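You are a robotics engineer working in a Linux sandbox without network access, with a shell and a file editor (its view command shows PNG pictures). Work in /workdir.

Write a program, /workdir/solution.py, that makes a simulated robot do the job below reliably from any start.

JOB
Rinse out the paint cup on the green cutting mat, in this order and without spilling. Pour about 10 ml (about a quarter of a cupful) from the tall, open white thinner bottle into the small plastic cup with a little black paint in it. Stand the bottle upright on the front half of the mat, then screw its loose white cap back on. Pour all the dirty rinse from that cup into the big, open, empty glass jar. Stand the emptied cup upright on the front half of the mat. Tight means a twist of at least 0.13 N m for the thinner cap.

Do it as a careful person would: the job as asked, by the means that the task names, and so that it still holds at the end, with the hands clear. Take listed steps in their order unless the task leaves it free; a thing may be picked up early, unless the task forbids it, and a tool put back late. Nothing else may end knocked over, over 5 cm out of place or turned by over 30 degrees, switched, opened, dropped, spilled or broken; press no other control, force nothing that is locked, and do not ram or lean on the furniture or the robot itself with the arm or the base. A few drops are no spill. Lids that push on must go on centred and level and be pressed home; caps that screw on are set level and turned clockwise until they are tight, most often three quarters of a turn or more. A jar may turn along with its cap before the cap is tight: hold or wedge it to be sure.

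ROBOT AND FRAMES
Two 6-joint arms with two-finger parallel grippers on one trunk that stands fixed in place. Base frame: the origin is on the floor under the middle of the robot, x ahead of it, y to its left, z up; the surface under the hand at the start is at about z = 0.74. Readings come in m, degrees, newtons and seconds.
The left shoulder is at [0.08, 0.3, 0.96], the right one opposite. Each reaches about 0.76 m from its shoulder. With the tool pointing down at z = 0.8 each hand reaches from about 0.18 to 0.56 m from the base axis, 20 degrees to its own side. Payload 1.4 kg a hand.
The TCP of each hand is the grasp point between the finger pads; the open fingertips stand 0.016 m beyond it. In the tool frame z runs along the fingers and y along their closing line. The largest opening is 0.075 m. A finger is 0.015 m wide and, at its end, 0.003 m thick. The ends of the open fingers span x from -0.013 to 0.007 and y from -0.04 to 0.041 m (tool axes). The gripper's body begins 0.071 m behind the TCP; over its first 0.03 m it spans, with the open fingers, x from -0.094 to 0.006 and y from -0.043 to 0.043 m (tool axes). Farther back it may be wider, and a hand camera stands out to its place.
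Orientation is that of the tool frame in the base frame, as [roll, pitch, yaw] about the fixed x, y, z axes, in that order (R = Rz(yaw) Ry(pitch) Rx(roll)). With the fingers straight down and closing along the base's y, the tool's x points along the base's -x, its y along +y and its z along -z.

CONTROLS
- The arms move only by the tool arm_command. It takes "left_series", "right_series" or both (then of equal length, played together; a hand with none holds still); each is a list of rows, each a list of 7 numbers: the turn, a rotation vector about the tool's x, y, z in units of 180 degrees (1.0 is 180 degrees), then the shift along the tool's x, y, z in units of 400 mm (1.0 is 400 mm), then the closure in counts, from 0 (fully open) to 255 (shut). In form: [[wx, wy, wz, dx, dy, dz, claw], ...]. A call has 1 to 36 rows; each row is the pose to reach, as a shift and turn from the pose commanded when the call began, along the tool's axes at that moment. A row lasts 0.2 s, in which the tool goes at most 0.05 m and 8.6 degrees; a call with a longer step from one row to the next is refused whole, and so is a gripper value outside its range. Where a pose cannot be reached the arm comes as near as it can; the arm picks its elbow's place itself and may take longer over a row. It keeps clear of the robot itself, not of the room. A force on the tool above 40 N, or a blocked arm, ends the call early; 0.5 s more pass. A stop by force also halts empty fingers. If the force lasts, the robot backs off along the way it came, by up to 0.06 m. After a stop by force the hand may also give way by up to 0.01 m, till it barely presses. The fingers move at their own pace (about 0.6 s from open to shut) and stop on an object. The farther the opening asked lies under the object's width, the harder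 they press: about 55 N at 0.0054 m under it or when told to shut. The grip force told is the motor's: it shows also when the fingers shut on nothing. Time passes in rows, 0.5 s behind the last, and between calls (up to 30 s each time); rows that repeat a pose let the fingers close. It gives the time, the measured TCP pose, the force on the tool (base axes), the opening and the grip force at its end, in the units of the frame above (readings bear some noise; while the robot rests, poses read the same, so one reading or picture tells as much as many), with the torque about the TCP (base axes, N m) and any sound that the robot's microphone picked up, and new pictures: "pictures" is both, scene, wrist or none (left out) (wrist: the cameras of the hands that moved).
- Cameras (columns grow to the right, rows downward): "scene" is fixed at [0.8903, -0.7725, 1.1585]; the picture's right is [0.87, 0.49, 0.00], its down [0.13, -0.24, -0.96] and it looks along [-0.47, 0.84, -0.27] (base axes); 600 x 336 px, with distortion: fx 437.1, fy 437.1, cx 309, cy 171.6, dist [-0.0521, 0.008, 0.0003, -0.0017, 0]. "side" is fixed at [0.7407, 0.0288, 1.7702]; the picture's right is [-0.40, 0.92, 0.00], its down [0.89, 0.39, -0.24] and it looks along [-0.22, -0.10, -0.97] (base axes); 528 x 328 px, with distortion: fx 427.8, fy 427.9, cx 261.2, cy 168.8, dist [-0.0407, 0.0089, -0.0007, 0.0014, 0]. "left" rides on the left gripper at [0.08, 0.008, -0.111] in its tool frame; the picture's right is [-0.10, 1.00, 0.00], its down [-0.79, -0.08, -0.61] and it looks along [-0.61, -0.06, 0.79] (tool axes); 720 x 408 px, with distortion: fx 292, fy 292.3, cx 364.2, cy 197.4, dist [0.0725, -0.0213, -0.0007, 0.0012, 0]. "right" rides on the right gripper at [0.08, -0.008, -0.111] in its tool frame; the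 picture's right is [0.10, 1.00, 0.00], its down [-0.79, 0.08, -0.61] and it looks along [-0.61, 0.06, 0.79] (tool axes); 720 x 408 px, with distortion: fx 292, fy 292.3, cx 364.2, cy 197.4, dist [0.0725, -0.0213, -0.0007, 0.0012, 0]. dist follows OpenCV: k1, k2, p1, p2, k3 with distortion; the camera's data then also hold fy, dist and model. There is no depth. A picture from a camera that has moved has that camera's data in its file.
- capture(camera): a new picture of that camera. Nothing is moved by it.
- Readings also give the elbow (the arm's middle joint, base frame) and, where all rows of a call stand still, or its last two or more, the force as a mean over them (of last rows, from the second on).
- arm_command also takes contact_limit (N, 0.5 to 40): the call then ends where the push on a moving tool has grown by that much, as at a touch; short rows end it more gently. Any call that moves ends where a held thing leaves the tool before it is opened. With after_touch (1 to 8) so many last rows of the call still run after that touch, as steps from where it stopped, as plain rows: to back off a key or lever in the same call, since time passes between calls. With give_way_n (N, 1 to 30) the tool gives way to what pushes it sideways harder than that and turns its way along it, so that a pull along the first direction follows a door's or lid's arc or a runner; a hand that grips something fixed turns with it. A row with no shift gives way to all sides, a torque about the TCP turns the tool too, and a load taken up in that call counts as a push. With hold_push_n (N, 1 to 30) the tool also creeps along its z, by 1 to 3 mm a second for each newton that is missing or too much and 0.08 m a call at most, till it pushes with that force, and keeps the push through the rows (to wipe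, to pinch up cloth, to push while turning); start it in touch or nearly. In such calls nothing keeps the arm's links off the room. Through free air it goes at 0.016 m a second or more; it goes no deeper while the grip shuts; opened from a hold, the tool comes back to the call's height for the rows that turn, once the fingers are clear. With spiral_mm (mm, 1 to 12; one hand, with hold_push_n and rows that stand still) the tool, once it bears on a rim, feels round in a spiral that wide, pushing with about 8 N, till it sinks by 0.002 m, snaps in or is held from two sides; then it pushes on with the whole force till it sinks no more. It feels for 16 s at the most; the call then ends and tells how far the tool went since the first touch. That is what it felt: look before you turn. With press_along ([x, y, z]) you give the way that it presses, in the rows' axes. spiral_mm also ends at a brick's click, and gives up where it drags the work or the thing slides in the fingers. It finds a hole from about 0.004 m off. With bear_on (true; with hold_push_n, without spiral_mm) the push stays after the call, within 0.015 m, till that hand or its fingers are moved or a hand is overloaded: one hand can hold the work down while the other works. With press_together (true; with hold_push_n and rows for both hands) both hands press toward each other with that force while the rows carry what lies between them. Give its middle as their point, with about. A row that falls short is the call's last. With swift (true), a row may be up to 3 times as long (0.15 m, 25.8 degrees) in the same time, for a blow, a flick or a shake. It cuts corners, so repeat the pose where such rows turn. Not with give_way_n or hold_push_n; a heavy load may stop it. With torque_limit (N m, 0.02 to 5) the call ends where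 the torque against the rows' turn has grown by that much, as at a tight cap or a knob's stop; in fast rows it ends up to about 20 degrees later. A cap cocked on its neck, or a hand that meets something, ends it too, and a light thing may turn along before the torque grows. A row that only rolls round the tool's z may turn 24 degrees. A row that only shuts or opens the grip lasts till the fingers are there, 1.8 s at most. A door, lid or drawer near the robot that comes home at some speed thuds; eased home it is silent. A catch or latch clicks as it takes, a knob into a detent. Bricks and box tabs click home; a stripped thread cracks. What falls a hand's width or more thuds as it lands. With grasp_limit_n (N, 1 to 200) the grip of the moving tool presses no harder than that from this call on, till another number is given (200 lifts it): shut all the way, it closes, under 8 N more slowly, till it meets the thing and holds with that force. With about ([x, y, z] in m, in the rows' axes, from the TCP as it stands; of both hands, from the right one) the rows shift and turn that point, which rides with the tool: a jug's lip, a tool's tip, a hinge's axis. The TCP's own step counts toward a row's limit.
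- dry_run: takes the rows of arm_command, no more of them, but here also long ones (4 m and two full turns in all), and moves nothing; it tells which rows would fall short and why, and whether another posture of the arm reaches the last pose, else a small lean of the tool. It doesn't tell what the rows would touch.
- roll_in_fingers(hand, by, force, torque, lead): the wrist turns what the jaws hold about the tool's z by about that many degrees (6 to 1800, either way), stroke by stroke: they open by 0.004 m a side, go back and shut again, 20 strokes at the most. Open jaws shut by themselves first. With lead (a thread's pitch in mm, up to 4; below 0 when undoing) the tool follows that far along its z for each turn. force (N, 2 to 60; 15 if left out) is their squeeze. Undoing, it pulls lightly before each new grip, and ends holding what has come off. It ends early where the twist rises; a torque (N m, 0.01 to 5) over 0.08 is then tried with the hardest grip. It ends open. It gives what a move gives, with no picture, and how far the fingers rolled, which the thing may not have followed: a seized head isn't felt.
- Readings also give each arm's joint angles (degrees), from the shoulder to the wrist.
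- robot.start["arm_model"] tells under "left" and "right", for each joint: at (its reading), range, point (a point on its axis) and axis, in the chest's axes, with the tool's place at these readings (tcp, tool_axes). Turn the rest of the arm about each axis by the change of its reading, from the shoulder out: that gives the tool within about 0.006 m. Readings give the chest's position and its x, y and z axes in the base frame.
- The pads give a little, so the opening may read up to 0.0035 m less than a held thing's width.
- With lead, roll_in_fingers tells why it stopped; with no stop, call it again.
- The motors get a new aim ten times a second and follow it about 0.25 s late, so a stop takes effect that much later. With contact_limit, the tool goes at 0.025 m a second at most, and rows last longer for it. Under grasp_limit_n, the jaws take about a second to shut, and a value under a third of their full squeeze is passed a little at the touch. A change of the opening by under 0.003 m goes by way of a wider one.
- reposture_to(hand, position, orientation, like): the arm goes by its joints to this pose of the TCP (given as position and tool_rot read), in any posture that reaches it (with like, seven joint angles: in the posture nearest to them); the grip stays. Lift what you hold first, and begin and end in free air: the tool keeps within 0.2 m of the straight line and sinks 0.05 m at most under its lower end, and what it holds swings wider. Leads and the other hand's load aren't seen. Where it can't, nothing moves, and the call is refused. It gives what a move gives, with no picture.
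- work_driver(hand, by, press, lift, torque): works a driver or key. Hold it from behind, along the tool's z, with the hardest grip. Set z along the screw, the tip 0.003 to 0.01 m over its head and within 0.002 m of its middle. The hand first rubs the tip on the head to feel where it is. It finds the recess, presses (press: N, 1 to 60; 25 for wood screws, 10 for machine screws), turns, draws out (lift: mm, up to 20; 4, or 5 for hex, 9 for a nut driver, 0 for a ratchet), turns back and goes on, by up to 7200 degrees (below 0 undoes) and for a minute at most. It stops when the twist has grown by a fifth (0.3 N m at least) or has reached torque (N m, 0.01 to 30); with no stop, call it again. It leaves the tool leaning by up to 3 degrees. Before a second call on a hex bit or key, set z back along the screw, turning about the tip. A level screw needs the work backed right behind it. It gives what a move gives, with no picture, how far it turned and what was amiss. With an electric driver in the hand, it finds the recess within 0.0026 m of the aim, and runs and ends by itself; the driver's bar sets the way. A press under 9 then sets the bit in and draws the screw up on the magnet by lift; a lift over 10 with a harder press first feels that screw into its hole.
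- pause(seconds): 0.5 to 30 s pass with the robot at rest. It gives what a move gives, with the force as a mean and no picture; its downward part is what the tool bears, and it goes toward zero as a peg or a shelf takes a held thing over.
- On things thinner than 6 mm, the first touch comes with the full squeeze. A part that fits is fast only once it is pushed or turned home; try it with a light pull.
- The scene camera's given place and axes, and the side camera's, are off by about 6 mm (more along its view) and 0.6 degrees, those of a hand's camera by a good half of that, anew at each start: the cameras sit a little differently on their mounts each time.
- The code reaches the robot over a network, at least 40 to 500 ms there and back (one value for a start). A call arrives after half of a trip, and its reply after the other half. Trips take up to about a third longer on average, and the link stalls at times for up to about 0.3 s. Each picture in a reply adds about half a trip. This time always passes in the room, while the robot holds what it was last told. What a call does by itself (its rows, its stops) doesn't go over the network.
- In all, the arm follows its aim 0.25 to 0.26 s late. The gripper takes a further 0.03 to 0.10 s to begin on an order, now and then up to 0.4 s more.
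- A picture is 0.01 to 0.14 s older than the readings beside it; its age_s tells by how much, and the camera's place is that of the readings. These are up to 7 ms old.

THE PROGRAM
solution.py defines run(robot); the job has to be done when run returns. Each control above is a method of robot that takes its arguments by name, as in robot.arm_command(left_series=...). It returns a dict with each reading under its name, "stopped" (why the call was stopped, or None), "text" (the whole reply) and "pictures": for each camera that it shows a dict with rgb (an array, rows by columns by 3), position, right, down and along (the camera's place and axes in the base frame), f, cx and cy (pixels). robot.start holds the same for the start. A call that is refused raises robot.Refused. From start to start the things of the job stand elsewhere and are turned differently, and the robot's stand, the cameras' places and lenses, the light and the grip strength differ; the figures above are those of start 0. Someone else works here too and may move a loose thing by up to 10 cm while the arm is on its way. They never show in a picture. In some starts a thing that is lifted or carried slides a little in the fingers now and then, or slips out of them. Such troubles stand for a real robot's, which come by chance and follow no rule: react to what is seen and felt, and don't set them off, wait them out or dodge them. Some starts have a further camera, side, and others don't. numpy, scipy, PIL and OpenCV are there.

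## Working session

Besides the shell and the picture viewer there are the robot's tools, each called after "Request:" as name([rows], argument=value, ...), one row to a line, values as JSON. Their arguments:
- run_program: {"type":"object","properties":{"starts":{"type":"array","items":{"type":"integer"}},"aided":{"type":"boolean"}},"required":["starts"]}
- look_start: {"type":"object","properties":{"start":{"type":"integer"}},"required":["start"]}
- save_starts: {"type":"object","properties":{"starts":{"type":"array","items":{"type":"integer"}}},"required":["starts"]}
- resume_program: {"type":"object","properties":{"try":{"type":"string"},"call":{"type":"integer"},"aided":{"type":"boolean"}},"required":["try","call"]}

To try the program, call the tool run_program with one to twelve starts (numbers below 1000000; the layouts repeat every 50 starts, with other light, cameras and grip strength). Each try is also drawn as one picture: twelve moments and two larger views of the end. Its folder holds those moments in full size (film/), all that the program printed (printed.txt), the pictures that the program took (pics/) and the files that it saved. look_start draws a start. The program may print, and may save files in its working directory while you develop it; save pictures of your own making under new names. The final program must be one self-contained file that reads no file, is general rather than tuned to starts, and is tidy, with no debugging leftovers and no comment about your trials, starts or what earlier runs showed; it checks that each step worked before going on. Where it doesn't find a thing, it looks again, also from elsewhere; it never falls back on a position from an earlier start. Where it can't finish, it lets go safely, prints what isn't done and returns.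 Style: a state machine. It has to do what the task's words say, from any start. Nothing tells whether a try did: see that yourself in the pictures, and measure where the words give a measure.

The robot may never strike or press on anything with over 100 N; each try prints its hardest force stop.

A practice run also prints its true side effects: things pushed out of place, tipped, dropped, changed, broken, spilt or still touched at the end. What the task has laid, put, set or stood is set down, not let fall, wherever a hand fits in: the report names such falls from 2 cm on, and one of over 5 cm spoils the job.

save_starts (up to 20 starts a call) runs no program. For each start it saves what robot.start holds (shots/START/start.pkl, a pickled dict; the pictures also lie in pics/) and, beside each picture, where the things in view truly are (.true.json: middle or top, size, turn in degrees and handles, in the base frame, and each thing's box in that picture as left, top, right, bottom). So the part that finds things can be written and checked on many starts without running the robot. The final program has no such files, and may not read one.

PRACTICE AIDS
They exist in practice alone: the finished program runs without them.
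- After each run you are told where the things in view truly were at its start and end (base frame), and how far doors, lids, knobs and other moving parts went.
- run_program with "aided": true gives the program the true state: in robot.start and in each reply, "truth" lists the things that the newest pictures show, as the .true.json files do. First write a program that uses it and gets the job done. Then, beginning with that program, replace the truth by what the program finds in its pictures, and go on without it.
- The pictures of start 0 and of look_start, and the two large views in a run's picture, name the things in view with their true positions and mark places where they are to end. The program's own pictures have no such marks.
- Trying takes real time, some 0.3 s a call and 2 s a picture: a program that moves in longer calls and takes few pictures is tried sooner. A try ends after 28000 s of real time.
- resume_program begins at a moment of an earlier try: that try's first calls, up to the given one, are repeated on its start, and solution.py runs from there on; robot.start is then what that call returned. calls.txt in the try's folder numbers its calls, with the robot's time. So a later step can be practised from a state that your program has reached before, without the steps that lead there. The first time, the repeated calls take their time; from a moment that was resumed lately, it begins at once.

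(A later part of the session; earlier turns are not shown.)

```bash
cd /workdir && cat src/c_arm.py src/d_world.py
```

```text
# --------------------------------------------------------------------------- arms

JOINTS = [0, 1, 3, 4, 5, 6]
# How far each joint trails its command while it slides against its friction.
FRICTION_LAG = np.radians([0.14, 0.65, 0.40, 0.22, 0.18, 0.20])
STIFFNESS = np.array([75, 75, 75, 17, 10, 8])  # N m a radian
# How far each link trails its motor.
BACKLASH = np.radians([0.15, 0.04, 0.01, 0.01, 0.03, 0.03])
HAND_MIDDLE = np.array([-0.035, 0, -0.1])
# Calibration terms: the joints' offsets, sag and play, and twists of the arm's base and of the camera's seat.
OFFSET, SAG, PLAY, BASE, SEAT = (slice(first, first + 6) for first in range(0, 30, 6))
CALIBRATION_SPREAD = np.concatenate([np.radians([0.4, 0.7, 0.9, 2.5, 2.5, 2.5]), np.radians([0, 0.15, 0.15, 0.2, 0.1, 0]),
                                     np.radians([0.05, 0.03, 0.04, 0.05, 0.08, 0.08]),
                                     [0.0025, 0.0025, 0.002], np.radians([0.3, 0.5, 0]),
                                     [0.0006] * 3, np.radians([0.3] * 3)])
USUAL_SAG = np.radians([0, -0.27, 0, -0.35, -0.05, 0])
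USUAL_LEAN = np.radians([0, -0.8, 0])


class Arm:
    """Kinematics and calibration of one arm. Joint angles q are true ones unless called a reading."""

    def __init__(self, side, start):
        self.side = side
        model = start["arm_model"][side]
        chest = pose(np.array(start["chest axes"]).T, start["chest position"] - TABLE_HEIGHT * UP)
        self.home = np.radians(model["at"])[JOINTS]
        self.limits = np.radians(model["range"])[JOINTS].T
        self.axes = unit(np.array(model["axis"])[JOINTS]) @ chest[:3, :3].T
        self.points = transform(chest, np.array(model["point"])[JOINTS])
        self.home_tool = chest @ pose(Rotation.from_matrix(np.array(model["tool_axes"]).T).as_matrix(), model["tcp"])
        self.terms = np.concatenate([np.zeros(6), USUAL_SAG, np.zeros(9), USUAL_LEAN, np.zeros(6)])
        self.home_levers = self.levers(self.home[None], HAND_MIDDLE)
        # The readings are more nearly right about the TCP's place than about the tool's turn.
        spread = np.diag(CALIBRATION_SPREAD)
        spread[BASE][:3] -= self.chain(self.home[None])[1][0, :3] @ spread[OFFSET]
        self.covariance = spread @ spread.T
        self.reading, self.slack = self.home, np.zeros(6)
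        self.read(start)
        self.mount = inverse(self.chain(self.reading[None], as_read=True)[0][0]) @ View(start["pictures"][side]).pose
        self.command, self.sliding = self.reading.copy(), np.zeros(6)
        self.claw = 0
        self.held, self.grip, self.width = None, None, None
        self.way_out = None
        self.lift, self.lift_point = 0.0, np.zeros(3)

    def chain(self, q, as_read=False):
        """Tool poses, Jacobians and points on the joint axes for rows of joint angles."""
        base = np.eye(4) if as_read else nudged(self.home_tool, self.terms[BASE]) @ inverse(self.home_tool)
        turn, shift = np.tile(base[:3, :3], (len(q), 1, 1)), np.tile(base[:3, 3], (len(q), 1))
        axes, points = [], []
        for axis, point, angle in zip(self.axes, self.points, (q - self.home).T):
            axes.append(turn @ axis)
            points.append(turn @ point + shift)
            turn = turn @ Rotation.from_rotvec(angle[:, None] * axis).as_matrix()
            shift = points[-1] - turn @ point
        tools = np.tile(np.eye(4), (len(q), 1, 1))
        tools[:, :3, :3], tools[:, :3, 3] = turn, shift
        tools = tools @ self.home_tool
        axes, points = np.stack(axes, 1), np.stack(points, 1)
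        slopes = np.concatenate([np.cross(axes, tools[:, None, :3, 3] - points), axes], 2)
        return tools, slopes.transpose(0, 2, 1), points

    def levers(self, q, point):
        """The lever arm, about each joint, of an upward force at a point of the tool frame."""
        tools, slopes, _ = self.chain(q)
        return slopes[:, 2] + np.einsum("nij,ni->nj", slopes[:, 3:], np.cross(tools[:, :3, :3] @ point, UP))

    def solve(self, goals):
        """Joint angles for tool poses, and by how many degrees each stays inside the arm's limits."""
        goals = np.array(goals).reshape(-1, 4, 4)
        places = goals[:, :3, 3]
        q = np.tile(self.home, (len(goals), 1))
        reach, home_reach = places - self.points[0], self.home_tool[:3, 3] - self.points[0]
        q[:, 0] += self.axes[0, 2] * (np.arctan2(reach[:, 1], reach[:, 0]) - np.arctan2(*home_reach[1::-1]))
        low, high = self.limits + (np.maximum(self.terms[OFFSET], 0), np.minimum(self.terms[OFFSET], 0))
        low[2] = np.radians(22)  # keeps the elbow bent
        weights = np.array([1, 1, 1, 0.2, 0.2, 0.2])
        busy = np.ones(len(goals), bool)
        for _ in range(30):
            tools, slopes, _ = self.chain(q[busy])
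            turns = Rotation.from_matrix(goals[busy, :3, :3] @ tools[:, :3, :3].transpose(0, 2, 1)).as_rotvec()
            miss = np.column_stack([places[busy] - tools[:, :3, 3], turns]) * weights
            size = np.linalg.norm(miss, axis=1)
            slopes = (slopes * weights[:, None]).transpose(0, 2, 1)
            damping = (1e-7 + 0.05 * size ** 2)[:, None, None] * np.eye(6)
            step = np.linalg.solve(slopes @ slopes.transpose(0, 2, 1) + damping, slopes @ miss[..., None])[..., 0]
            q[busy] = np.clip(q[busy] + step / np.maximum(1, 2 * np.abs(step).max(1, keepdims=True)), low, high)
            busy[busy] = size > 1e-4
            if not busy.any():
                break
        return q, np.where(busy, -1, np.degrees(np.minimum(q - low, high - q).min(1)))

    def reach(self, goals):
        """Joint angles for tool poses that must all be within reach."""
        q, margins = self.solve(goals)
        if margins.min() < 0:
            raise Setback(f"the {self.side} arm cannot reach so far")
        return q

    def offsets(self, q):
        """True joint angles less their readings, and how that varies with the sag terms."""
        lever = (self.levers(q, HAND_MIDDLE) - self.home_levers) / 0.3
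        return self.terms[OFFSET] + self.terms[SAG] * lever + self.terms[PLAY], lever

    def read(self, reply):
        joints = np.radians(reply[self.side + "_joint angles"])[JOINTS]
        tools, slopes, _ = self.chain(joints[None], as_read=True)
        slope = slopes[0, :3]
        miss = reply[self.side + "_position"] - TABLE_HEIGHT * UP - tools[0, :3, 3]
        joints += slope.T @ np.linalg.solve(slope @ slope.T + 0.02 * np.eye(3), miss)
        kept = np.ones(len(self.terms))
        kept[PLAY] = 0.95 * np.exp(-np.abs(joints - self.reading) / np.radians(15))
        self.terms *= kept
        self.covariance = self.covariance * np.outer(kept, kept) + np.diag((1 - kept ** 2) * CALIBRATION_SPREAD ** 2)
        self.reading, self.slack = joints, np.clip(self.slack + joints - self.reading, -BACKLASH, BACKLASH)
        self.opening = reply[self.side + "_gripper_width"]
        self.force = np.array(reply[self.side + "_force"])
        self.torque = np.array(reply[self.side + "_ft_torque"])

    @property
    def q(self):
        return self.reading - self.slack + self.offsets(self.reading[None])[0][0]

    @property
    def tool(self):
        return self.chain(self.q[None])[0][0]

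    @property
    def load(self):
        """The pose of the held thing."""
        return self.tool @ self.grip

    @property
    def still_holds(self):
        return self.held is not None and abs(self.opening - self.width) < 0.005

    def camera_for(self, tool):
        return tool @ nudged(np.eye(4), self.terms[SEAT]) @ self.mount

    def camera_slope(self):
        """How the camera's pose changes with the calibration terms."""
        tool, slope = self.tool, np.zeros((6, len(self.terms)))
        joints = self.chain(self.q[None])[1][0]
        slope[:, OFFSET] = slope[:, PLAY] = joints
        slope[:, SAG] = joints * self.offsets(self.reading[None])[1]
        slope[:, BASE] = np.eye(6)
        slope[:3, BASE][:, 3:] = np.cross(np.eye(3), (tool - self.home_tool)[:3, 3]).T
        slope[:, SEAT] = np.kron(np.eye(2), tool[:3, :3])
        slope[:3] += np.cross(slope[3:].T, (self.camera_for(tool) - tool)[:3, 3]).T
        return slope

    def learn(self, camera, noise):
        """Adjusts the calibration to a measured camera pose with the covariance noise."""
        before = self.terms.copy()
        for _ in range(3):
            slope = self.camera_slope()
            gain = self.covariance @ slope.T @ np.linalg.inv(slope @ self.covariance @ slope.T + noise)
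            miss = twist_between(self.camera_for(self.tool), camera)
            self.terms = before + gain @ (miss + slope @ (self.terms - before))
        self.covariance = self.covariance - gain @ slope @ self.covariance

    def locate(self, picture, origin):
        """Makes a view of a picture from this hand, and learns from the grid in it.

        origin is a crossing of the grid; the first picture that shows the grid fixes it.
        """
        view = View(picture)
        view.pose = self.camera_for(self.tool)
        slope = self.camera_slope()
        floor = np.diag([0.0001] * 3 + [0.0003] * 3) ** 2
        found = locate_on_grid(view, slope @ self.covariance @ slope.T + floor)
        if found:
            camera, information, crossing = found
            noise = np.linalg.inv(information + np.eye(6)) + floor
            # Turn and height come first: they tell which cell of the grid lies under the camera.
            self.learn(camera, 4 * noise + np.diag([1, 1, 0, 0, 0, 0]))
            slide = (self.camera_for(self.tool) - camera)[:2, 3]
            origin = crossing + slide if origin is None else origin
            slide += off_grid(origin - crossing - slide)
            self.learn(shifted(camera, [*slide, 0]), noise)
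        view.pose, view.on_grid = self.camera_for(self.tool), bool(found)
        view.attach(self.tool, self.opening)
        return view, origin

    def commands(self, path):
        """What to command so that the soft joints follow the path despite their friction.

        The tool then also pulls upward with self.lift newtons at self.lift_point.
        """
        readings, result = path - self.offsets(path)[0], []
        for previous, reading in zip([self.reading - self.slack, *readings], readings):
            self.sliding = np.clip(self.sliding + (reading - previous) / np.radians(0.15), -1, 1)
            result.append(reading + (FRICTION_LAG + BACKLASH) * self.sliding)
        return result + self.lift * self.levers(path, self.lift_point) / STIFFNESS

    def rows(self, commands):
        tools = self.chain(np.vstack([self.command, commands]), as_read=True)[0]
        steps = inverse(tools[0]) @ tools[1:]
        return [[*map(float, rotation_vector(step[:3, :3]) / np.pi), *map(float, step[:3, 3] / 0.4), self.claw]
                for step in steps]

    def timed(self, route, pace):
        """Joint angles, one set a row, that run through the route with a soft start and stop.

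        At pace 1 the tool goes up to 0.035 m or 6 degrees in a row.
        """
        route = np.vstack([self.q, route])
        fine = np.vstack([np.linspace(a, b, 12, endpoint=False) for a, b in zip(route, route[1:])] + [route[-1]])
        tools = self.chain(fine)[0]
        twists = np.array([twist_between(a, b) for a, b in zip(tools, tools[1:])])
        effort = np.max([np.linalg.norm(twists[:, :3], axis=1) / 0.035,
                         np.linalg.norm(twists[:, 3:], axis=1) / np.radians(6),
                         np.abs(np.diff(fine, axis=0)).max(1) / np.radians(10)], 0)
        along = np.concatenate([[0], np.cumsum(effort / pace + 1e-9)])
        count = int(along[-1] + min(3, 1 + 3 * along[-1]))
        speeds = np.minimum(np.minimum(np.arange(count), np.arange(count)[::-1]) + 1, 3)
        marks = np.cumsum(speeds) / speeds.sum() * along[-1]
        return np.column_stack([np.interp(marks, along, joint) for joint in fine.T])


def straight(start, end, point=(0, 0, 0)):
    """Poses from start (left out) to end that carry the given point of the frame along a line."""
    a, b = transform(start, point), transform(end, point)
    turn = twist_between(start, end)[3:]
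    count = int(max(distance(a, b) / 0.015, np.linalg.norm(turn) / np.radians(6))) + 1
    result = []
    for share in np.arange(1, count + 1) / count:
        axes = rotation(share * turn) @ start[:3, :3]
        result.append(pose(axes, a + share * (b - a) - axes @ point))
    return result


def through(*poses):
    return [step for start, end in zip(poses, poses[1:]) for step in straight(start, end)]


class Body:
    """Moves the arms and takes their pictures."""

    def __init__(self, robot):
        self.robot = robot
        self.left, self.right = self.arms = [Arm(side, robot.start) for side in ("left", "right")]
        self.origin = None

    def other(self, arm):
        return self.left if arm is self.right else self.right

    def send(self, commands, **options):
        """Sends rows of joint commands; raises Stop if the robot does not play them out."""
        series = {arm.side + "_series": arm.rows(rows) for arm, rows in commands.items()}
        try:
            reply = self.robot.arm_command(**series, **options)
        except self.robot.Refused as refusal:
            for arm in commands:
                arm.command = arm.reading.copy()
            raise Setback(f"a move was refused ({refusal})") from refusal
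        for arm in self.arms:
            arm.read(reply)
        stop = reply["stopped"]
        for arm, rows in commands.items():
            arm.command = np.array(arm.reading if reply["stopped"] else rows[-1])
            if not reply["stopped"] and f"{arm.side} hand out of reach" in reply["text"]:
                arm.command = arm.reading + FRICTION_LAG * arm.sliding
                if np.abs(arm.command - rows[-1]).max() > np.radians(2.5):
                    stop = f"the {arm.side} arm fell short"
        if stop:
            raise Stop(stop)
        return reply

    def play(self, paths, learn=0.5, rest=0, **options):
        """Plays timed paths. The share learn of a miss at their end is made up for from then on."""
        count = max(map(len, paths.values())) + rest
        paths = {arm: np.pad(path, ((0, count - len(path)), (0, 0)), "edge") for arm, path in paths.items()}
        commands = {arm: arm.commands(path) for arm, path in paths.items()}
        for first in range(0, count, 36):
            reply = self.send({arm: rows[first:first + 36] for arm, rows in commands.items()}, **options)
        for arm, path in paths.items():
            arm.command += learn * np.clip(arm.q - path[-1], -0.02, 0.02)
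        return reply

    def inch(self, arm, joints, axes, shift):
        """Shifts the tool a little along some axes by as many joints; friction holds the other joints still."""
        steps = np.zeros(6)
        steps[joints] = np.linalg.solve(arm.chain(arm.q[None])[1][0][np.ix_(axes, joints)], shift)
        steps = np.where(np.abs(steps) < np.radians(0.06), 0, np.clip(steps, -0.05, 0.05))
        sliding = np.where(steps, np.sign(steps), arm.sliding)
        start = arm.command + 0.8 * FRICTION_LAG * (sliding - arm.sliding)
        arm.sliding = sliding
        self.send({arm: np.linspace(start, start + steps, 2 + int(np.linalg.norm(shift) / 0.0015))})

    def follow(self, arm, poses, pace=1.0, **options):
        return self.play({arm: arm.timed(arm.reach(poses), pace)}, **options)

    def move(self, arm, goal, pace=1.0, **options):
        return self.follow(arm, straight(arm.tool, goal), pace, **options)

    def wait(self, arm, rows=2, **options):
        return self.send({arm: np.tile(arm.command, (rows, 1))}, **options)

    def set_grip(self, arm, opening, force=200):
        arm.claw = int(round(255 * (1 - opening / FULL_OPENING)))
        try:
            self.wait(arm, grasp_limit_n=force)
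        except Stop:
            self.wait(arm)

    def look(self, arm, picture=None):
        picture = picture or self.robot.capture(camera=arm.side)["pictures"][arm.side]
        view, self.origin = arm.locate(picture, self.origin)
        return view


# --------------------------------------------------------------------------- what is on the mat

SHAPES = {"bottle": BOTTLE, "cap": CAP, "cup": CUP, "spare cup": CUP, "jar": JAR}
# The least outline score and the least support of a fit at which a shape counts as found.
EVIDENCE = {BOTTLE: (0.3, 0.42), CAP: (0.65, 0.58), CUP: (0.35, 0.55), JAR: (0.3, 0.48)}
CELL = GRID_PITCH / 10
# A cup whose bottom is less bright than this, against the mat, has paint in it.
DARK_BOTTOM = 1.15


def cells_in(low, high, step=CELL):
    return np.stack(np.meshgrid(np.arange(low[0], high[0], step), np.arange(low[1], high[1], step), [0.0],
                                indexing="ij"), -1)[:, :, 0]


def mat_bounds(views):
    """The corners of the green patch on the table."""
    cells = cells_in((0.2, -0.7), (1.0, 0.7), 0.004)
    votes = np.zeros(cells.shape[:2])
    for view in views:
        votes += view.sees(cells) * (view.at(view.mat, cells) - 0.3)
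    labels, count = ndimage.label(ndimage.binary_opening(votes > 0, iterations=2))
    sizes = np.bincount(labels.ravel(), minlength=2)[1:]
    if sizes.max() < 500:
        raise Setback("the mat is not seen")
    patch = np.isin(labels, 1 + np.nonzero(sizes > 0.2 * sizes.max())[0])
    xs, ys = cells[patch.sum(1) > 12, 0, 0], cells[0, patch.sum(0) > 6, 1]
    return np.array([xs[0], ys[0]]), np.array([xs[-1], ys[-1]])


def outline_scores(views, shape, places):
    """For each place, how well the views show the shape standing there against the mat."""
    scores = np.full(len(places), -1.0)
    opaque = shape in (BOTTLE, CAP)
    cloud = shape.surface[::7] * (0.8, 0.8, 0.9)
    alive = np.arange(len(places))
    for view in views:
        covered = view.sample(view.pale, view.project(places[alive, None] + cloud), outside=1) > 0.4
        alive = alive[covered.mean(1) > (0.85 if opaque else 0.5)]
    total, count = np.zeros(len(alive)), np.zeros(len(alive))
    for view in views if len(alive) else []:
        points, tangents = (part[:, shape.kinds != CREASE][:, ::3] for part in shape.edges(view.pose[:3, 3] - places[alive]))
        points = points + places[alive, None]
        pixels, normals = edge_pixels(view, points, tangents)
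        inner, middle, outer = (view.sample(view.pale, pixels + k * normals) for k in (-2, 0, 3))
        line = shape.kinds[shape.kinds != CREASE][::3] == LINE
        merit = np.clip((np.where(line, middle, np.maximum(inner, middle) / 2 + inner / 2) - outer) / 0.3, -1, 1)
        bright = view.sample(view.smooth, pixels - 2.5 * normals).min(-1) > 90
        if opaque:
            merit = np.where(bright, merit + 0.15, -0.3)
        elif shape is JAR:
            merit = np.where(bright, np.minimum(merit, 0), merit)
        seen = view.sees(points)
        total += (merit * seen).sum(1)
        count += np.maximum(seen.sum(1), 0.6 * seen.shape[1])
    scores[alive] = total / np.maximum(count, 1)
    return scores


def find_standing(views, shape, low, high):
    """The poses at which the shape is seen standing between two corners, the surest first."""
    least_score, least_support = EVIDENCE[shape]
    places = cells_in(low, high).reshape(-1, 3)
    scores = outline_scores(views, shape, places)
    found = []
    for _ in range(6):
        best = scores.argmax()
        if scores[best] < least_score:
            break
        frame, support = fit_shape(views, shape, standing(places[best]), 0.002)
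        if support > least_support:
            found.append((scores[best] + support, frame))
        scores[np.linalg.norm(places - places[best], axis=1) < 1.6 * shape.radius] = -1
    return [frame for _, frame in sorted(found, key=lambda item: -item[0])]


def bottom_brightness(views, frame):
    """How bright a cup's bottom is, at its darkest, against the mat around it."""
    middle = frame[:3, 3]
    return min((np.median(view.at(view.smooth, middle + 0.008 * RING + 0.004 * UP)[:, 1])
                / np.median(view.at(view.smooth, middle + 0.04 * RING)[:, 1])
                for view in views if view.sees(middle)), default=np.inf)


def liquid_in(view, frame):
    """The millilitres in a standing cup, by the dark liquid's edge on its far wall; None if no edge shows."""
    middle, eye, step, floor = frame[:3, 3], view.pose[:3, 3], 0.0001, 0.001
    levels = np.arange(-0.002, 0.035, step)
    radii = CUP.radius_at(levels) - 0.0009
    wall = np.array([direction(heading_of(middle - eye) + aside) for aside in range(-66, 67, 3)])
    points = middle + radii[:, None, None] * wall + levels[:, None, None] * UP
    pixels, normals = edge_pixels(view, points, np.cross(UP, wall))
    below, above = (view.sample(view.smooth[..., 1], pixels + side * normals) + 6 for side in (-1, 1))
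    rim = view.project([middle + CUP.height * UP + CUP.radius * direction(heading) for heading in range(0, 360, 2)])
    rim_width = 2.2 + 0.001 * view.matrix[0, 0] / distance(eye, middle)
    weights = np.clip(cKDTree(rim).query(pixels)[0] - rim_width, 0, 1) * view.sees(points)
    # A level that lies mostly behind the near rim gets the benefit of the doubt.
    contrast = ((np.clip((above - below) / (above + below), -0.3, 0.3) * weights).sum(1) + 0.5) / (weights.sum(1) + 8)
    if contrast.max() < 0.07:
        return None
    slope = (np.clip(above - below, -30, 30) * weights).sum(1) / (weights.sum(1) + 1)
    level = levels[(slope * (np.abs(levels - levels[contrast.argmax()]) < 0.002)).argmax()]
    return float(1e6 * np.pi * step * (radii[(levels > floor) & (levels < level)] ** 2).sum())


class Bench:
    """What is known of the mat and of the things on it."""

    VOXEL = 2 * CELL

    def __init__(self, low, high):
        self.low, self.high = low, high
        self.things, self.doubted = {}, set()
        self.corner, self.field = np.zeros(3), np.ones((2, 2, 2))

    @property
    def middle(self):
        """The middle of the mat's front half."""
        return np.array([self.low[0] + 0.12, (self.low[1] + self.high[1]) / 2, 0])

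    def vanished(self, view):
        """The things in whose place the view shows the bare mat."""
        def bare(shape, frame):
            points = transform(frame, shape.surface * (0.8, 0.8, 0.9))
            return np.mean(view.sees(points) & (view.at(view.pale, points) < 0.42)) > (0.5 if shape is JAR else 0.25)

        return [name for name, frame in self.things.items() if bare(SHAPES[name], frame)]

    def take_stock(self, views, names, clean_cup_near=None):
        """Finds the named things anew; one that is merely hidden keeps its place.

        The paint cup is the darker one, or, once emptied, the one nearer to where it was last.
        """
        gone = self.doubted.union(*map(self.vanished, views))
        found, self.doubted = {}, set()
        for shape in (BOTTLE, CAP, CUP, JAR):
            wanted = [name for name in names if SHAPES[name] is shape]
            frames = [frame for frame in (find_standing(views, shape, self.low - 0.05, self.high + 0.05) if wanted else [])
                      if all(distance(frame[:2, 3], other[:2, 3]) > shape.radius + SHAPES[name].radius - 0.01
                             for name, other in found.items())]
            if "cup" in wanted and clean_cup_near is not None:
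                frames = sorted(frames[:2], key=lambda frame: distance(frame[:2, 3], clean_cup_near[:2]))
            elif "cup" in wanted:
                frames = sorted(frames[:2], key=lambda frame: bottom_brightness(views, frame))
                if frames and bottom_brightness(views, frames[0]) > DARK_BOTTOM:
                    wanted.remove("cup")
            found.update(zip(wanted, frames))
        self.things = {**{name: frame for name, frame in self.things.items() if name not in gone}, **found}

    def map_clutter(self, views):
        """Space is free where some view shows the bare mat through it, and above that."""
        def clear(points):
            return np.any([view.sees(points) & (view.at(view.mat, points) > 0.5) for view in views], 0)

        cells = cells_in(self.low - 0.16, self.high + 0.2, self.VOXEL)
        known = [transform(frame, SHAPES[name].surface) for name, frame in self.things.items()]
        explained = np.array([view.at(view.silhouette(known), cells) > 0.5 for view in views])
        seen = np.array([view.sees(cells) for view in views])
        inside = np.all((cells[..., :2] > self.low + 0.008) & (cells[..., :2] < self.high - 0.008), -1)
        covered = inside & ~clear(cells) & ((seen & ~explained).any(0) | ~explained.any(0))
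        labels, _ = ndimage.label(covered, np.ones((3, 3)))
        covered &= np.bincount(labels.ravel())[labels] > 4
        heights = np.full(covered.shape, -1.0)
        for z in np.arange(0.005, 0.245, 0.005):
            heights[covered] = z
            covered[covered] = ~clear(cells[covered] + z * UP)
        # Off the mat nothing proves space free, so it counts as taken, but for the aisle at the left.
        x, y = cells[..., 0], cells[..., 1]
        heights[(x > self.low[0]) & ((x > self.high[0]) | (y < self.low[1]) | (y > self.high[1] + 0.15))] = 0.18
        solid = np.arange(0, 0.32, self.VOXEL) <= heights[..., None]
        self.corner, self.field = cells[0, 0], (ndimage.distance_transform_edt(~solid) - 0.5) * self.VOXEL

    def clutter_gap(self, points):
        voxels = np.moveaxis((points - self.corner) / self.VOXEL, -1, 0)
        return ndimage.map_coordinates(self.field, voxels, order=1, mode="nearest")

    def table_gap(self, points):
        beside = np.maximum(self.low[0] - points[..., 0], points[..., 1] - self.high[1]) - 0.015
        return np.where(beside > 0, np.hypot(beside, np.maximum(points[..., 2], 0)), points[..., 2])

    def on_front_half(self, places, margin=0.0):
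        x, y = np.moveaxis(places - self.middle, -1, 0)[:2]
        return (np.abs(x) < 0.1 - margin) & (np.abs(y) < (self.high[1] - self.low[1]) / 2 - 0.065 - margin)
```

```bash
cd /workdir && cat src/e_plan.py
```

```text
# --------------------------------------------------------------------------- room for the arms

AMPLE_ROOM, GOOD_ROOM, LEAST_ROOM = 0.025, 0.018, 0.006
TRUNK_FRONT = 0.11
# Balls (x, y, z, radius) that cover the palm, the motors, and the camera with its boom.
HAND_BALLS = np.array([(x, y, -0.077, 0.016) for x in np.linspace(-0.08, -0.008, 4) for y in (-0.036, -0.012, 0.012, 0.036)]
                      + [(-0.044, 0, z, 0.036) for z in (-0.115, -0.145, -0.175)] + [(-0.1, 0, -0.17, 0.036)]
                      + [(x, y, -0.135 + 0.25 * x, 0.014) for x in (0, 0.025, 0.05) for y in (-0.014, 0.014)]
                      + [(0.086, y, -0.118, 0.021) for y in (-0.01, 0.01)])
FOREARM_RADII = np.array([0.045, 0.045, 0.045, 0.047, 0.05, 0.055, 0.06, 0.063])
UPPER_ARM_RADII = np.array([0.063, 0.055, 0.05, 0.05])


def finger_balls(opening):
    balls = []
    for z in (0.015, 0.006, -0.004, -0.014, -0.024, -0.034, -0.045, -0.062):
        back, thick = (np.interp(-z, -FINGER_SECTIONS[:, 0], FINGER_SECTIONS[:, k]) for k in (1, 2))
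        balls += [(x, side * (opening + thick) / 2, z, thick / 2) for side in (-1, 1)
                  for x in np.linspace(FINGER_FRONT - thick / 3, back + thick / 2, int(2.5 - back / 0.025))]
    return np.array(balls)


def arm_balls(arm, q, opening, load=()):
    """Centres, for each row of q, and radii of the balls that cover fingers, load, hand and arm."""
    tools, _, joints = arm.chain(q)
    local = np.vstack([finger_balls(opening), np.pad(np.reshape(load, (-1, 3)), ((0, 0), (0, 1))), HAND_BALLS])
    hand = local[:, :3] @ tools[:, :3, :3].transpose(0, 2, 1) + tools[:, None, :3, 3]
    forearm = np.linspace(joints[:, 3], joints[:, 2], len(FOREARM_RADII), axis=1)
    upper_arm = np.linspace(joints[:, 2], joints[:, 1], len(UPPER_ARM_RADII), endpoint=False, axis=1)
    return np.concatenate([hand, forearm, upper_arm], 1), np.concatenate([local[:, 3], FOREARM_RADII, UPPER_ARM_RADII])


class Space:
    """The room that one arm has among the things, the clutter and the other arm.

    held names what it carries, and grip is that thing's pose in the tool frame.
    """

    def __init__(self, bench, arm, things, other_balls=None, held=None, grip=None):
        self.bench, self.arm, self.things, self.other_balls = bench, arm, things, other_balls
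        self.held, self.grip = held, grip

    def holding(self, name, grip):
        things = {key: frame for key, frame in self.things.items() if key != name}
        return Space(self.bench, self.arm, things, self.other_balls, name, grip)

    def beside(self, other_balls):
        return Space(self.bench, self.arm, self.things, other_balls, self.held, self.grip)

    def sweep(self, tools, opening=None):
        """Balls that cover the arm in all of these poses."""
        centres, radii = self.balls(self.arm.solve(tools)[0], opening)
        return centres.reshape(1, -1, 3), np.tile(radii, len(centres))

    def balls(self, q, opening=None):
        shape = SHAPES.get(self.held)
        load = transform(self.grip, shape.surface) if shape else ()
        return arm_balls(self.arm, q, opening or (2 * shape.radius if shape else FULL_OPENING), load)

    def gaps(self, points, spared=None, count=None):
        """How far points lie from all but the table; the first count of them may touch the spared thing."""
        gaps = self.bench.clutter_gap(points)
        for name, frame in self.things.items():
            gap = SHAPES[name].gap(transform(inverse(frame), points))
            if name == spared:
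                gap[..., :count] = 1
                gap += 0.012
            gaps = np.minimum(gaps, gap)
        if self.other_balls:
            centres, radii = self.other_balls
            apart, nearest = cKDTree(centres[0]).query(points, 4, distance_upper_bound=0.17)
            gaps = np.minimum(gaps, (apart - np.append(radii, 0)[nearest]).min(-1))
        return gaps

    def clearance(self, q, touching=None, opening=None):
        """The least gap for each row of q. The fingers and the load may touch the table and the named thing."""
        centres, radii = self.balls(q, opening)
        hand = len(radii) - len(FOREARM_RADII) - len(UPPER_ARM_RADII)
        delicate = hand - len(HAND_BALLS)
        table = self.bench.table_gap(centres)
        table[:, :hand] = np.minimum(table[:, :hand], centres[:, :hand, 0] - TRUNK_FRONT)
        table[:, :delicate] += AMPLE_ROOM if touching else 0
        return (np.minimum(table, self.gaps(centres, touching, delicate)) - radii).min(1)

    def room(self, courses, touching=None, opening=None):
        """For each course of tool poses, the least clearance; a joint near its limit counts as little."""
        courses = np.array(courses)
        room = np.full(len(courses), AMPLE_ROOM)
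        for step in reversed(range(courses.shape[1])):
            alive = np.nonzero(room > LEAST_ROOM)[0]
            if len(alive):
                q, margins = self.arm.solve(courses[alive, step])
                room[alive] = np.minimum(room[alive], 0.002 * margins)
                alive, q = alive[margins > 0], q[margins > 0]
            if len(alive):
                room[alive] = np.minimum(room[alive], self.clearance(q, touching, opening))
        return room

    def detour(self, goal, back, height, bulge):
        """Joint angles and margins of a way that draws back, rises to a height, crosses over and comes down.

        Midway it bulges out from the shoulder. A held thing is kept upright on it.
        """
        arm, start = self.arm, self.arm.tool
        outward = [direction(bearing(arm, end[:3, 3])) for end in (start, goal)]
        first, last = (shifted(end, max(0, height - end[2, 3]) * UP - back * out) for end, out in zip((start, goal), outward))
        rise, crossing, descent = straight(start, first), straight(first, last), straight(last, goal)
        if self.held or bulge:
            arc = bulge * np.sin(np.linspace(0, np.pi, len(crossing) + 1)[1:])
            return arm.solve(rise + [shifted(tool, out * unit(sum(outward))) for tool, out in zip(crossing, arc)] + descent)
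        q, margins = arm.solve(rise + descent)
        return np.insert(q, len(rise), np.linspace(q[len(rise) - 1], q[len(rise)], 30), 0), margins

    def route(self, goal, least_height=0.0):
        """Joint angles along a free way to the tool pose, as direct as it can be; if possible, over least_height."""
        def length(detour):
            back, height, bulge = detour
            return back + height + abs(bulge) + 20 * max(0, least_height - height)

        arm, ends = self.arm, np.array([self.arm.tool[:3, 3], goal[:3, 3]])
        end_gaps = self.clearance(np.vstack([arm.q, arm.reach(goal)]))
        heights = np.append(np.arange(ends[:, 2].min(), 0.42, 0.02), 0.42)
        best, least_lack = None, 0.01
        for detour in sorted(itertools.product((0, 0.07, 0.14), heights, (0, -0.05, 0.05, -0.11, 0.11)), key=length):
            route, margins = self.detour(goal, *detour)
            if margins[1:].min() < 0:
                continue
            # Near a tight end the way may be as tight, but it has to open up from there.
            from_ends = np.linalg.norm(arm.chain(route)[0][:, None, :3, 3] - ends, axis=-1)
            wanted = np.minimum((end_gaps + 0.2 * from_ends).min(1) - 0.006, GOOD_ROOM)
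            lack = (wanted - self.clearance(route)).max()
            if lack < least_lack:
                best, least_lack = route, lack
            if lack < 0:
                break
        if best is None:
            raise Setback(f"there is no free way for the {arm.side} arm")
        return best


# --------------------------------------------------------------------------- plans

# A way to grasp: the tool's point that goes on the thing's axis, at which heights and pitches,
# the way in (along the heading and up), and the squeeze in newtons.
Grasp = namedtuple("Grasp", "point heights pitches approach force")
WEIGHTS = {"bottle": 2.0, "cap": 0.0, "cup": 0.15}
GRASPS = {"bottle": Grasp((0, 0, -0.002), (0.105, 0.115, 0.095), (18, 23, 12), (-0.075, 0.015), 40),
          "cap": Grasp((0.002, 0, 0.0105), (0.0105,), (54, 47, 62, 70), (-0.03, 0.05), 40),
          "cup": Grasp((-0.005, 0, 0.003), (0.033,), (50, 42, 60, 75), (-0.04, 0.045), 12)}
STEADYING = Grasp((0, 0, 0.004), (0.055, 0.065, 0.075), (14, 19, 9), (-0.06, 0.012), 40)
Reach = namedtuple("Reach", "arm before tool")
Choice = namedtuple("Choice", "merit value")
CARRY_HEIGHT = 0.05
READY_TILT = 64
POUR_TILTS = np.array([0, 20, 40, 55, 70, 80, 90, 100, 108])


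def first_choice(choices):
    """The best of the choices, or the first that has good room."""
    best = None
    for choice in filter(None, choices):
        best = choice if best is None or choice.merit > best.merit else best
        if best.merit >= GOOD_ROOM:
            break
    return best


def weakest(choice, *conditions):
    """The choice, rated by the worst of it and of what must go with it."""
    return Choice(min(each.merit for each in (choice, *conditions)), choice.value) if choice and all(conditions) else None


def decided(choice, purpose):
    if not choice:
        raise Setback(f"there is no room to {purpose}")
    return choice.value


def ranked(values, room, penalties):
    """The values that have enough room, by their room less their penalty."""
    merits = room - penalties
    return [Choice(merits[k], values[k]) for k in np.argsort(-merits) if room[k] > LEAST_ROOM]


def choose(values, room, penalties):
    return first_choice(ranked(values, room, penalties))


def bearing(arm, place):
    return heading_of(place[:2] - arm.points[0, :2])


def plan_grasp(space, name, grasp, pitches=None):
    """The tool poses before and at the grasp."""
    place = space.things[name][:3, 3]
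    courses, penalties = [], []
    for swing, (rank, height), pitch in itertools.product(range(-72, 73, 8), enumerate(grasp.heights),
                                                          pitches or grasp.pitches):
        heading = bearing(space.arm, place) + swing
        tool = tool_at(place + height * UP, heading, pitch, grasp.point)
        away = grasp.approach[0] * direction(heading) + grasp.approach[1] * UP
        courses.append([shifted(tool, away), shifted(tool, away / 2), tool, shifted(tool, CARRY_HEIGHT * UP)])
        penalties.append(1e-4 * abs(swing) + 0.001 * (rank + grasp.pitches.index(pitch)))
    return choose([Reach(space.arm, *course[::2]) for course in courses], space.room(courses, name), np.array(penalties))


class Pour(namedtuple("Pour", "vessel target place heading spin")):
    """A way to pour from one shape into another that stands at a place.

    The vessel tilts toward the heading and is spun about its own axis by spin.
    """

    def at(self, tilt):
        """The vessel's pose, with its lip as low as leaves a safe gap."""
        vessel, target = self.vessel, self.target
        axes = about_z(self.heading) @ about_y(tilt)
        lip = self.place + (target.height + 0.014) * UP - 0.25 * target.profile[-1, 0] * direction(self.heading)
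        frame = pose(axes, lip - axes @ (vessel.profile[-1, 0], 0, vessel.height))
        points = transform(frame, vessel.surface) - self.place
        aside = np.hypot(points[:, 0], points[:, 1]) - target.radius
        floor = np.maximum(np.interp(aside, (0.002, 0.01, 0.05), (target.height + 0.012, target.height, 0.014)),
                           np.interp(tilt, (40, READY_TILT), (CARRY_HEIGHT, 0)))
        return pose(axes @ about_z(self.spin), frame[:3, 3] + max(0, (floor - points[:, 2]).max()) * UP)


def plan_pours(space, target):
    """Ways to pour from the held vessel: which way to tilt it, and over which part of its rim."""
    place, release = space.things[target][:3, 3], inverse(space.grip)
    shape, ahead = SHAPES[space.held], facing(release)
    # A cup's fingers flank its rim, so it must pour between them.
    sides = range(-48, 49, 16) if shape is CUP else (-120, -105, -90, -75, -60, -45, 45, 60, 75, 90, 105, 120)
    pours, courses, penalties = [], [], []
    for heading in range(0, 360, 10):
        pour = Pour(shape, SHAPES[target], place, heading, 0)
        frames = np.array([pour.at(tilt) for tilt in POUR_TILTS])
        for side in sides:
            pours.append(pour._replace(spin=side - ahead))
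            courses.append(frames @ pose(about_z(side - ahead), 0) @ release)
            across = abs(direction(heading) @ direction(bearing(space.arm, place)))
            penalties.append(0.003 * across + (3e-6 * side ** 2 if shape is CUP else 5e-5 * abs(abs(side) - 75)))
    return ranked(pours, space.room(courses, target), np.array(penalties))


def plan_pour(space, target, other):
    """The best way to pour; from the bottle, it must be one that the other arm can watch."""
    pours = plan_pours(space, target)
    if space.held == "cup":
        return first_choice(pours)
    watching = Space(space.bench, other, space.things)
    return first_choice(weakest(pour, plan_watch(watching, space, pour.value)) for pour in pours[:30])


def plan_take_and_pour(space, name, target, other):
    """A grasp of the vessel with which it can then be poured into the target."""
    def with_pour(grasp):
        holding = space.holding(name, inverse(grasp.value.tool) @ space.things[name])
        return weakest(grasp, plan_pour(holding, target, other))

    grasps = (plan_grasp(space, name, GRASPS[name], [pitch]) for pitch in GRASPS[name].pitches)
    return first_choice(map(with_pour, filter(None, grasps)))


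def plan_set_down(space, site):
    """The pose in which the held thing is best stood on the site."""
    release = inverse(space.grip)
    ahead = bearing(space.arm, site) - facing(release)
    swings = np.arange(-72, 73, 12)
    frames = [pose(about_z(ahead + swing), site) for swing in swings]
    courses = [[shifted(frame @ release, 0.03 * UP), frame @ release] for frame in frames]
    exits = [[backed_off(course[1], GRASPS[space.held])] for course in courses]
    empty = Space(space.bench, space.arm, space.things, space.other_balls)
    return choose(frames, np.minimum(space.room(courses, space.held, FULL_OPENING), empty.room(exits, space.held)),
                  1e-4 * np.abs(swings))


def backed_off(tool, grasp):
    return shifted(tool, grasp.approach[0] * direction(facing(tool)) + grasp.approach[1] * UP)


def free_sites(space, radius):
    """Places on the front half of the mat for a thing of this radius, and the bare mat around each."""
    bench = space.bench
    sites = cells_in(bench.low + (0.04, 0), bench.high, 0.015).reshape(-1, 3)
    sites = sites[bench.on_front_half(sites, 0.015)]
    spare = np.minimum(space.gaps(sites), space.gaps(sites + 0.036 * UP)) - radius
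    return sites[spare > 0.008], spare[spare > 0.008]


def plan_site(space, *prospects):
    """Where to stand the held thing. Each prospect plans a later step for the things as they then stand."""
    def test(stage, frame):
        if stage == 0:
            return plan_set_down(space, frame[:3, 3])
        return weakest(Choice(1, frame), prospects[stage - 1]({**space.things, space.held: frame}))

    # Best first: a site is only tested further while no other promises more.
    queue = [(-min(spare - 0.003, GOOD_ROOM), 0, distance(site, space.arm.tool[:3, 3]), rank, standing(site))
             for rank, (site, spare) in enumerate(zip(*free_sites(space, SHAPES[space.held].radius)))]
    heapq.heapify(queue)
    while queue:
        bound, passed, way, rank, frame = heapq.heappop(queue)
        if -passed > len(prospects):
            return Choice(-bound, frame)
        if choice := test(-passed, frame):
            heapq.heappush(queue, (max(bound, -choice.merit), passed - 1, way, rank, choice.value))
    return None


# Heights of the cap's lower edge when it hovers over the neck, has caught on it, is set on it and is screwed home.
CAP_HOVER, CAP_CAUGHT, CAP_SET, CAP_HOME = 0.195, 0.175, 0.169, 0.166
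STROKE = 60
Capping = namedtuple("Capping", "arm pitch heading hold")


def stroke_pose(place, heading, pitch, lift=0.0):
    return tool_at(place + (CAP_HOME + 0.0065 + lift) * UP, heading, pitch, GRASPS["cap"].point)


def plan_capping(space, holder, pitches):
    """For each pitch, the heading at which the strokes begin, and the other arm's low grasp of the bottle."""
    steadying = Space(space.bench, holder, space.things)
    hold = plan_grasp(steadying, "bottle", STEADYING)
    place, swings = space.things["bottle"][:3, 3], np.arange(-48, 49, 8)
    headings = bearing(space.arm, place) + STROKE / 2 + swings
    for pitch in pitches if hold else ():
        courses = [[stroke_pose(place, heading - turn, pitch, lift)
                    for turn, lift in ((0, 0.04), (STROKE, 0.04), (STROKE / 2, 0), (0, 0), (STROKE, 0))]
                   for heading in headings]
        room = space.beside(steadying.sweep(hold.value.tool, 2 * BOTTLE.radius)).room(courses, "bottle", 0.05)
        yield weakest(choose([Capping(space.arm, pitch, heading, hold.value) for heading in headings],
                             room, 1e-4 * np.abs(swings)), hold)


def plan_take_cap(space, holder):
    """A grasp of the cap with which it can be screwed on while the other arm steadies the bottle."""
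    grasp = GRASPS["cap"]
    return first_choice(weakest(plan_grasp(space, "cap", grasp, [capping.value.pitch]), capping)
                        for capping in filter(None, plan_capping(space, holder, grasp.pitches)))


def look_pose(arm, target, reach, elevation, heading, dip=15):
    """The tool pose whose camera sees the target dip degrees under the middle of its picture."""
    camera = target - reach * (about_z(heading) @ about_y(elevation))[:, 0]
    return tool_at(camera, heading, elevation + 37.7 - dip, arm.mount[:3, 3])


def plan_look(space, target, subject, reach, elevation, heading):
    """A pose, near the one asked for, from which the camera has a free sight of the subject at the target."""
    options = np.array(list(itertools.product((1, 1.15, 1.3, 1.5, 1.75, 2), (0, -12, -6, 6, 14),
                                              range(-60, 61, 15), (15, 24, 4))))
    tools = np.array([look_pose(space.arm, target, reach * further, elevation + higher, heading + aside, dip)
                      for further, higher, aside, dip in options])
    sight = np.linspace(target, (tools @ space.arm.mount)[:, :3, 3], 30, axis=1)[:, 3:]
    room = space.room(tools[:, None])
    if subject:
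        room = np.minimum(room, space.gaps(sight, subject).min(1) - 0.008)
    return choose(tools, room, np.abs(options - (1, 0, 0, 15)) @ (0.012, 2e-4, 1e-4, 1e-4))


def plan_watch(space, pourer, pour, elevation=54):
    """Where the free hand sees into the cup while the bottle is poured; pourer is the other hand's space."""
    tools = np.array([pour.at(tilt) for tilt in np.linspace(READY_TILT, 92, 5)]) @ inverse(pourer.grip)
    return plan_look(space.beside(pourer.sweep(tools)), pour.place + 0.012 * UP, "cup", 0.25, elevation, pour.heading + 180)


def rest_pose(arm, middle):
    """Drawn back to the arm's own side, with the camera on the mat."""
    camera = arm.points[0] * (1, 1, 0) + (0.16, 0.11 * np.sign(arm.points[0, 1]), 0.35)
    return tool_at(camera, heading_of(middle - camera), 50, arm.mount[:3, 3])
```

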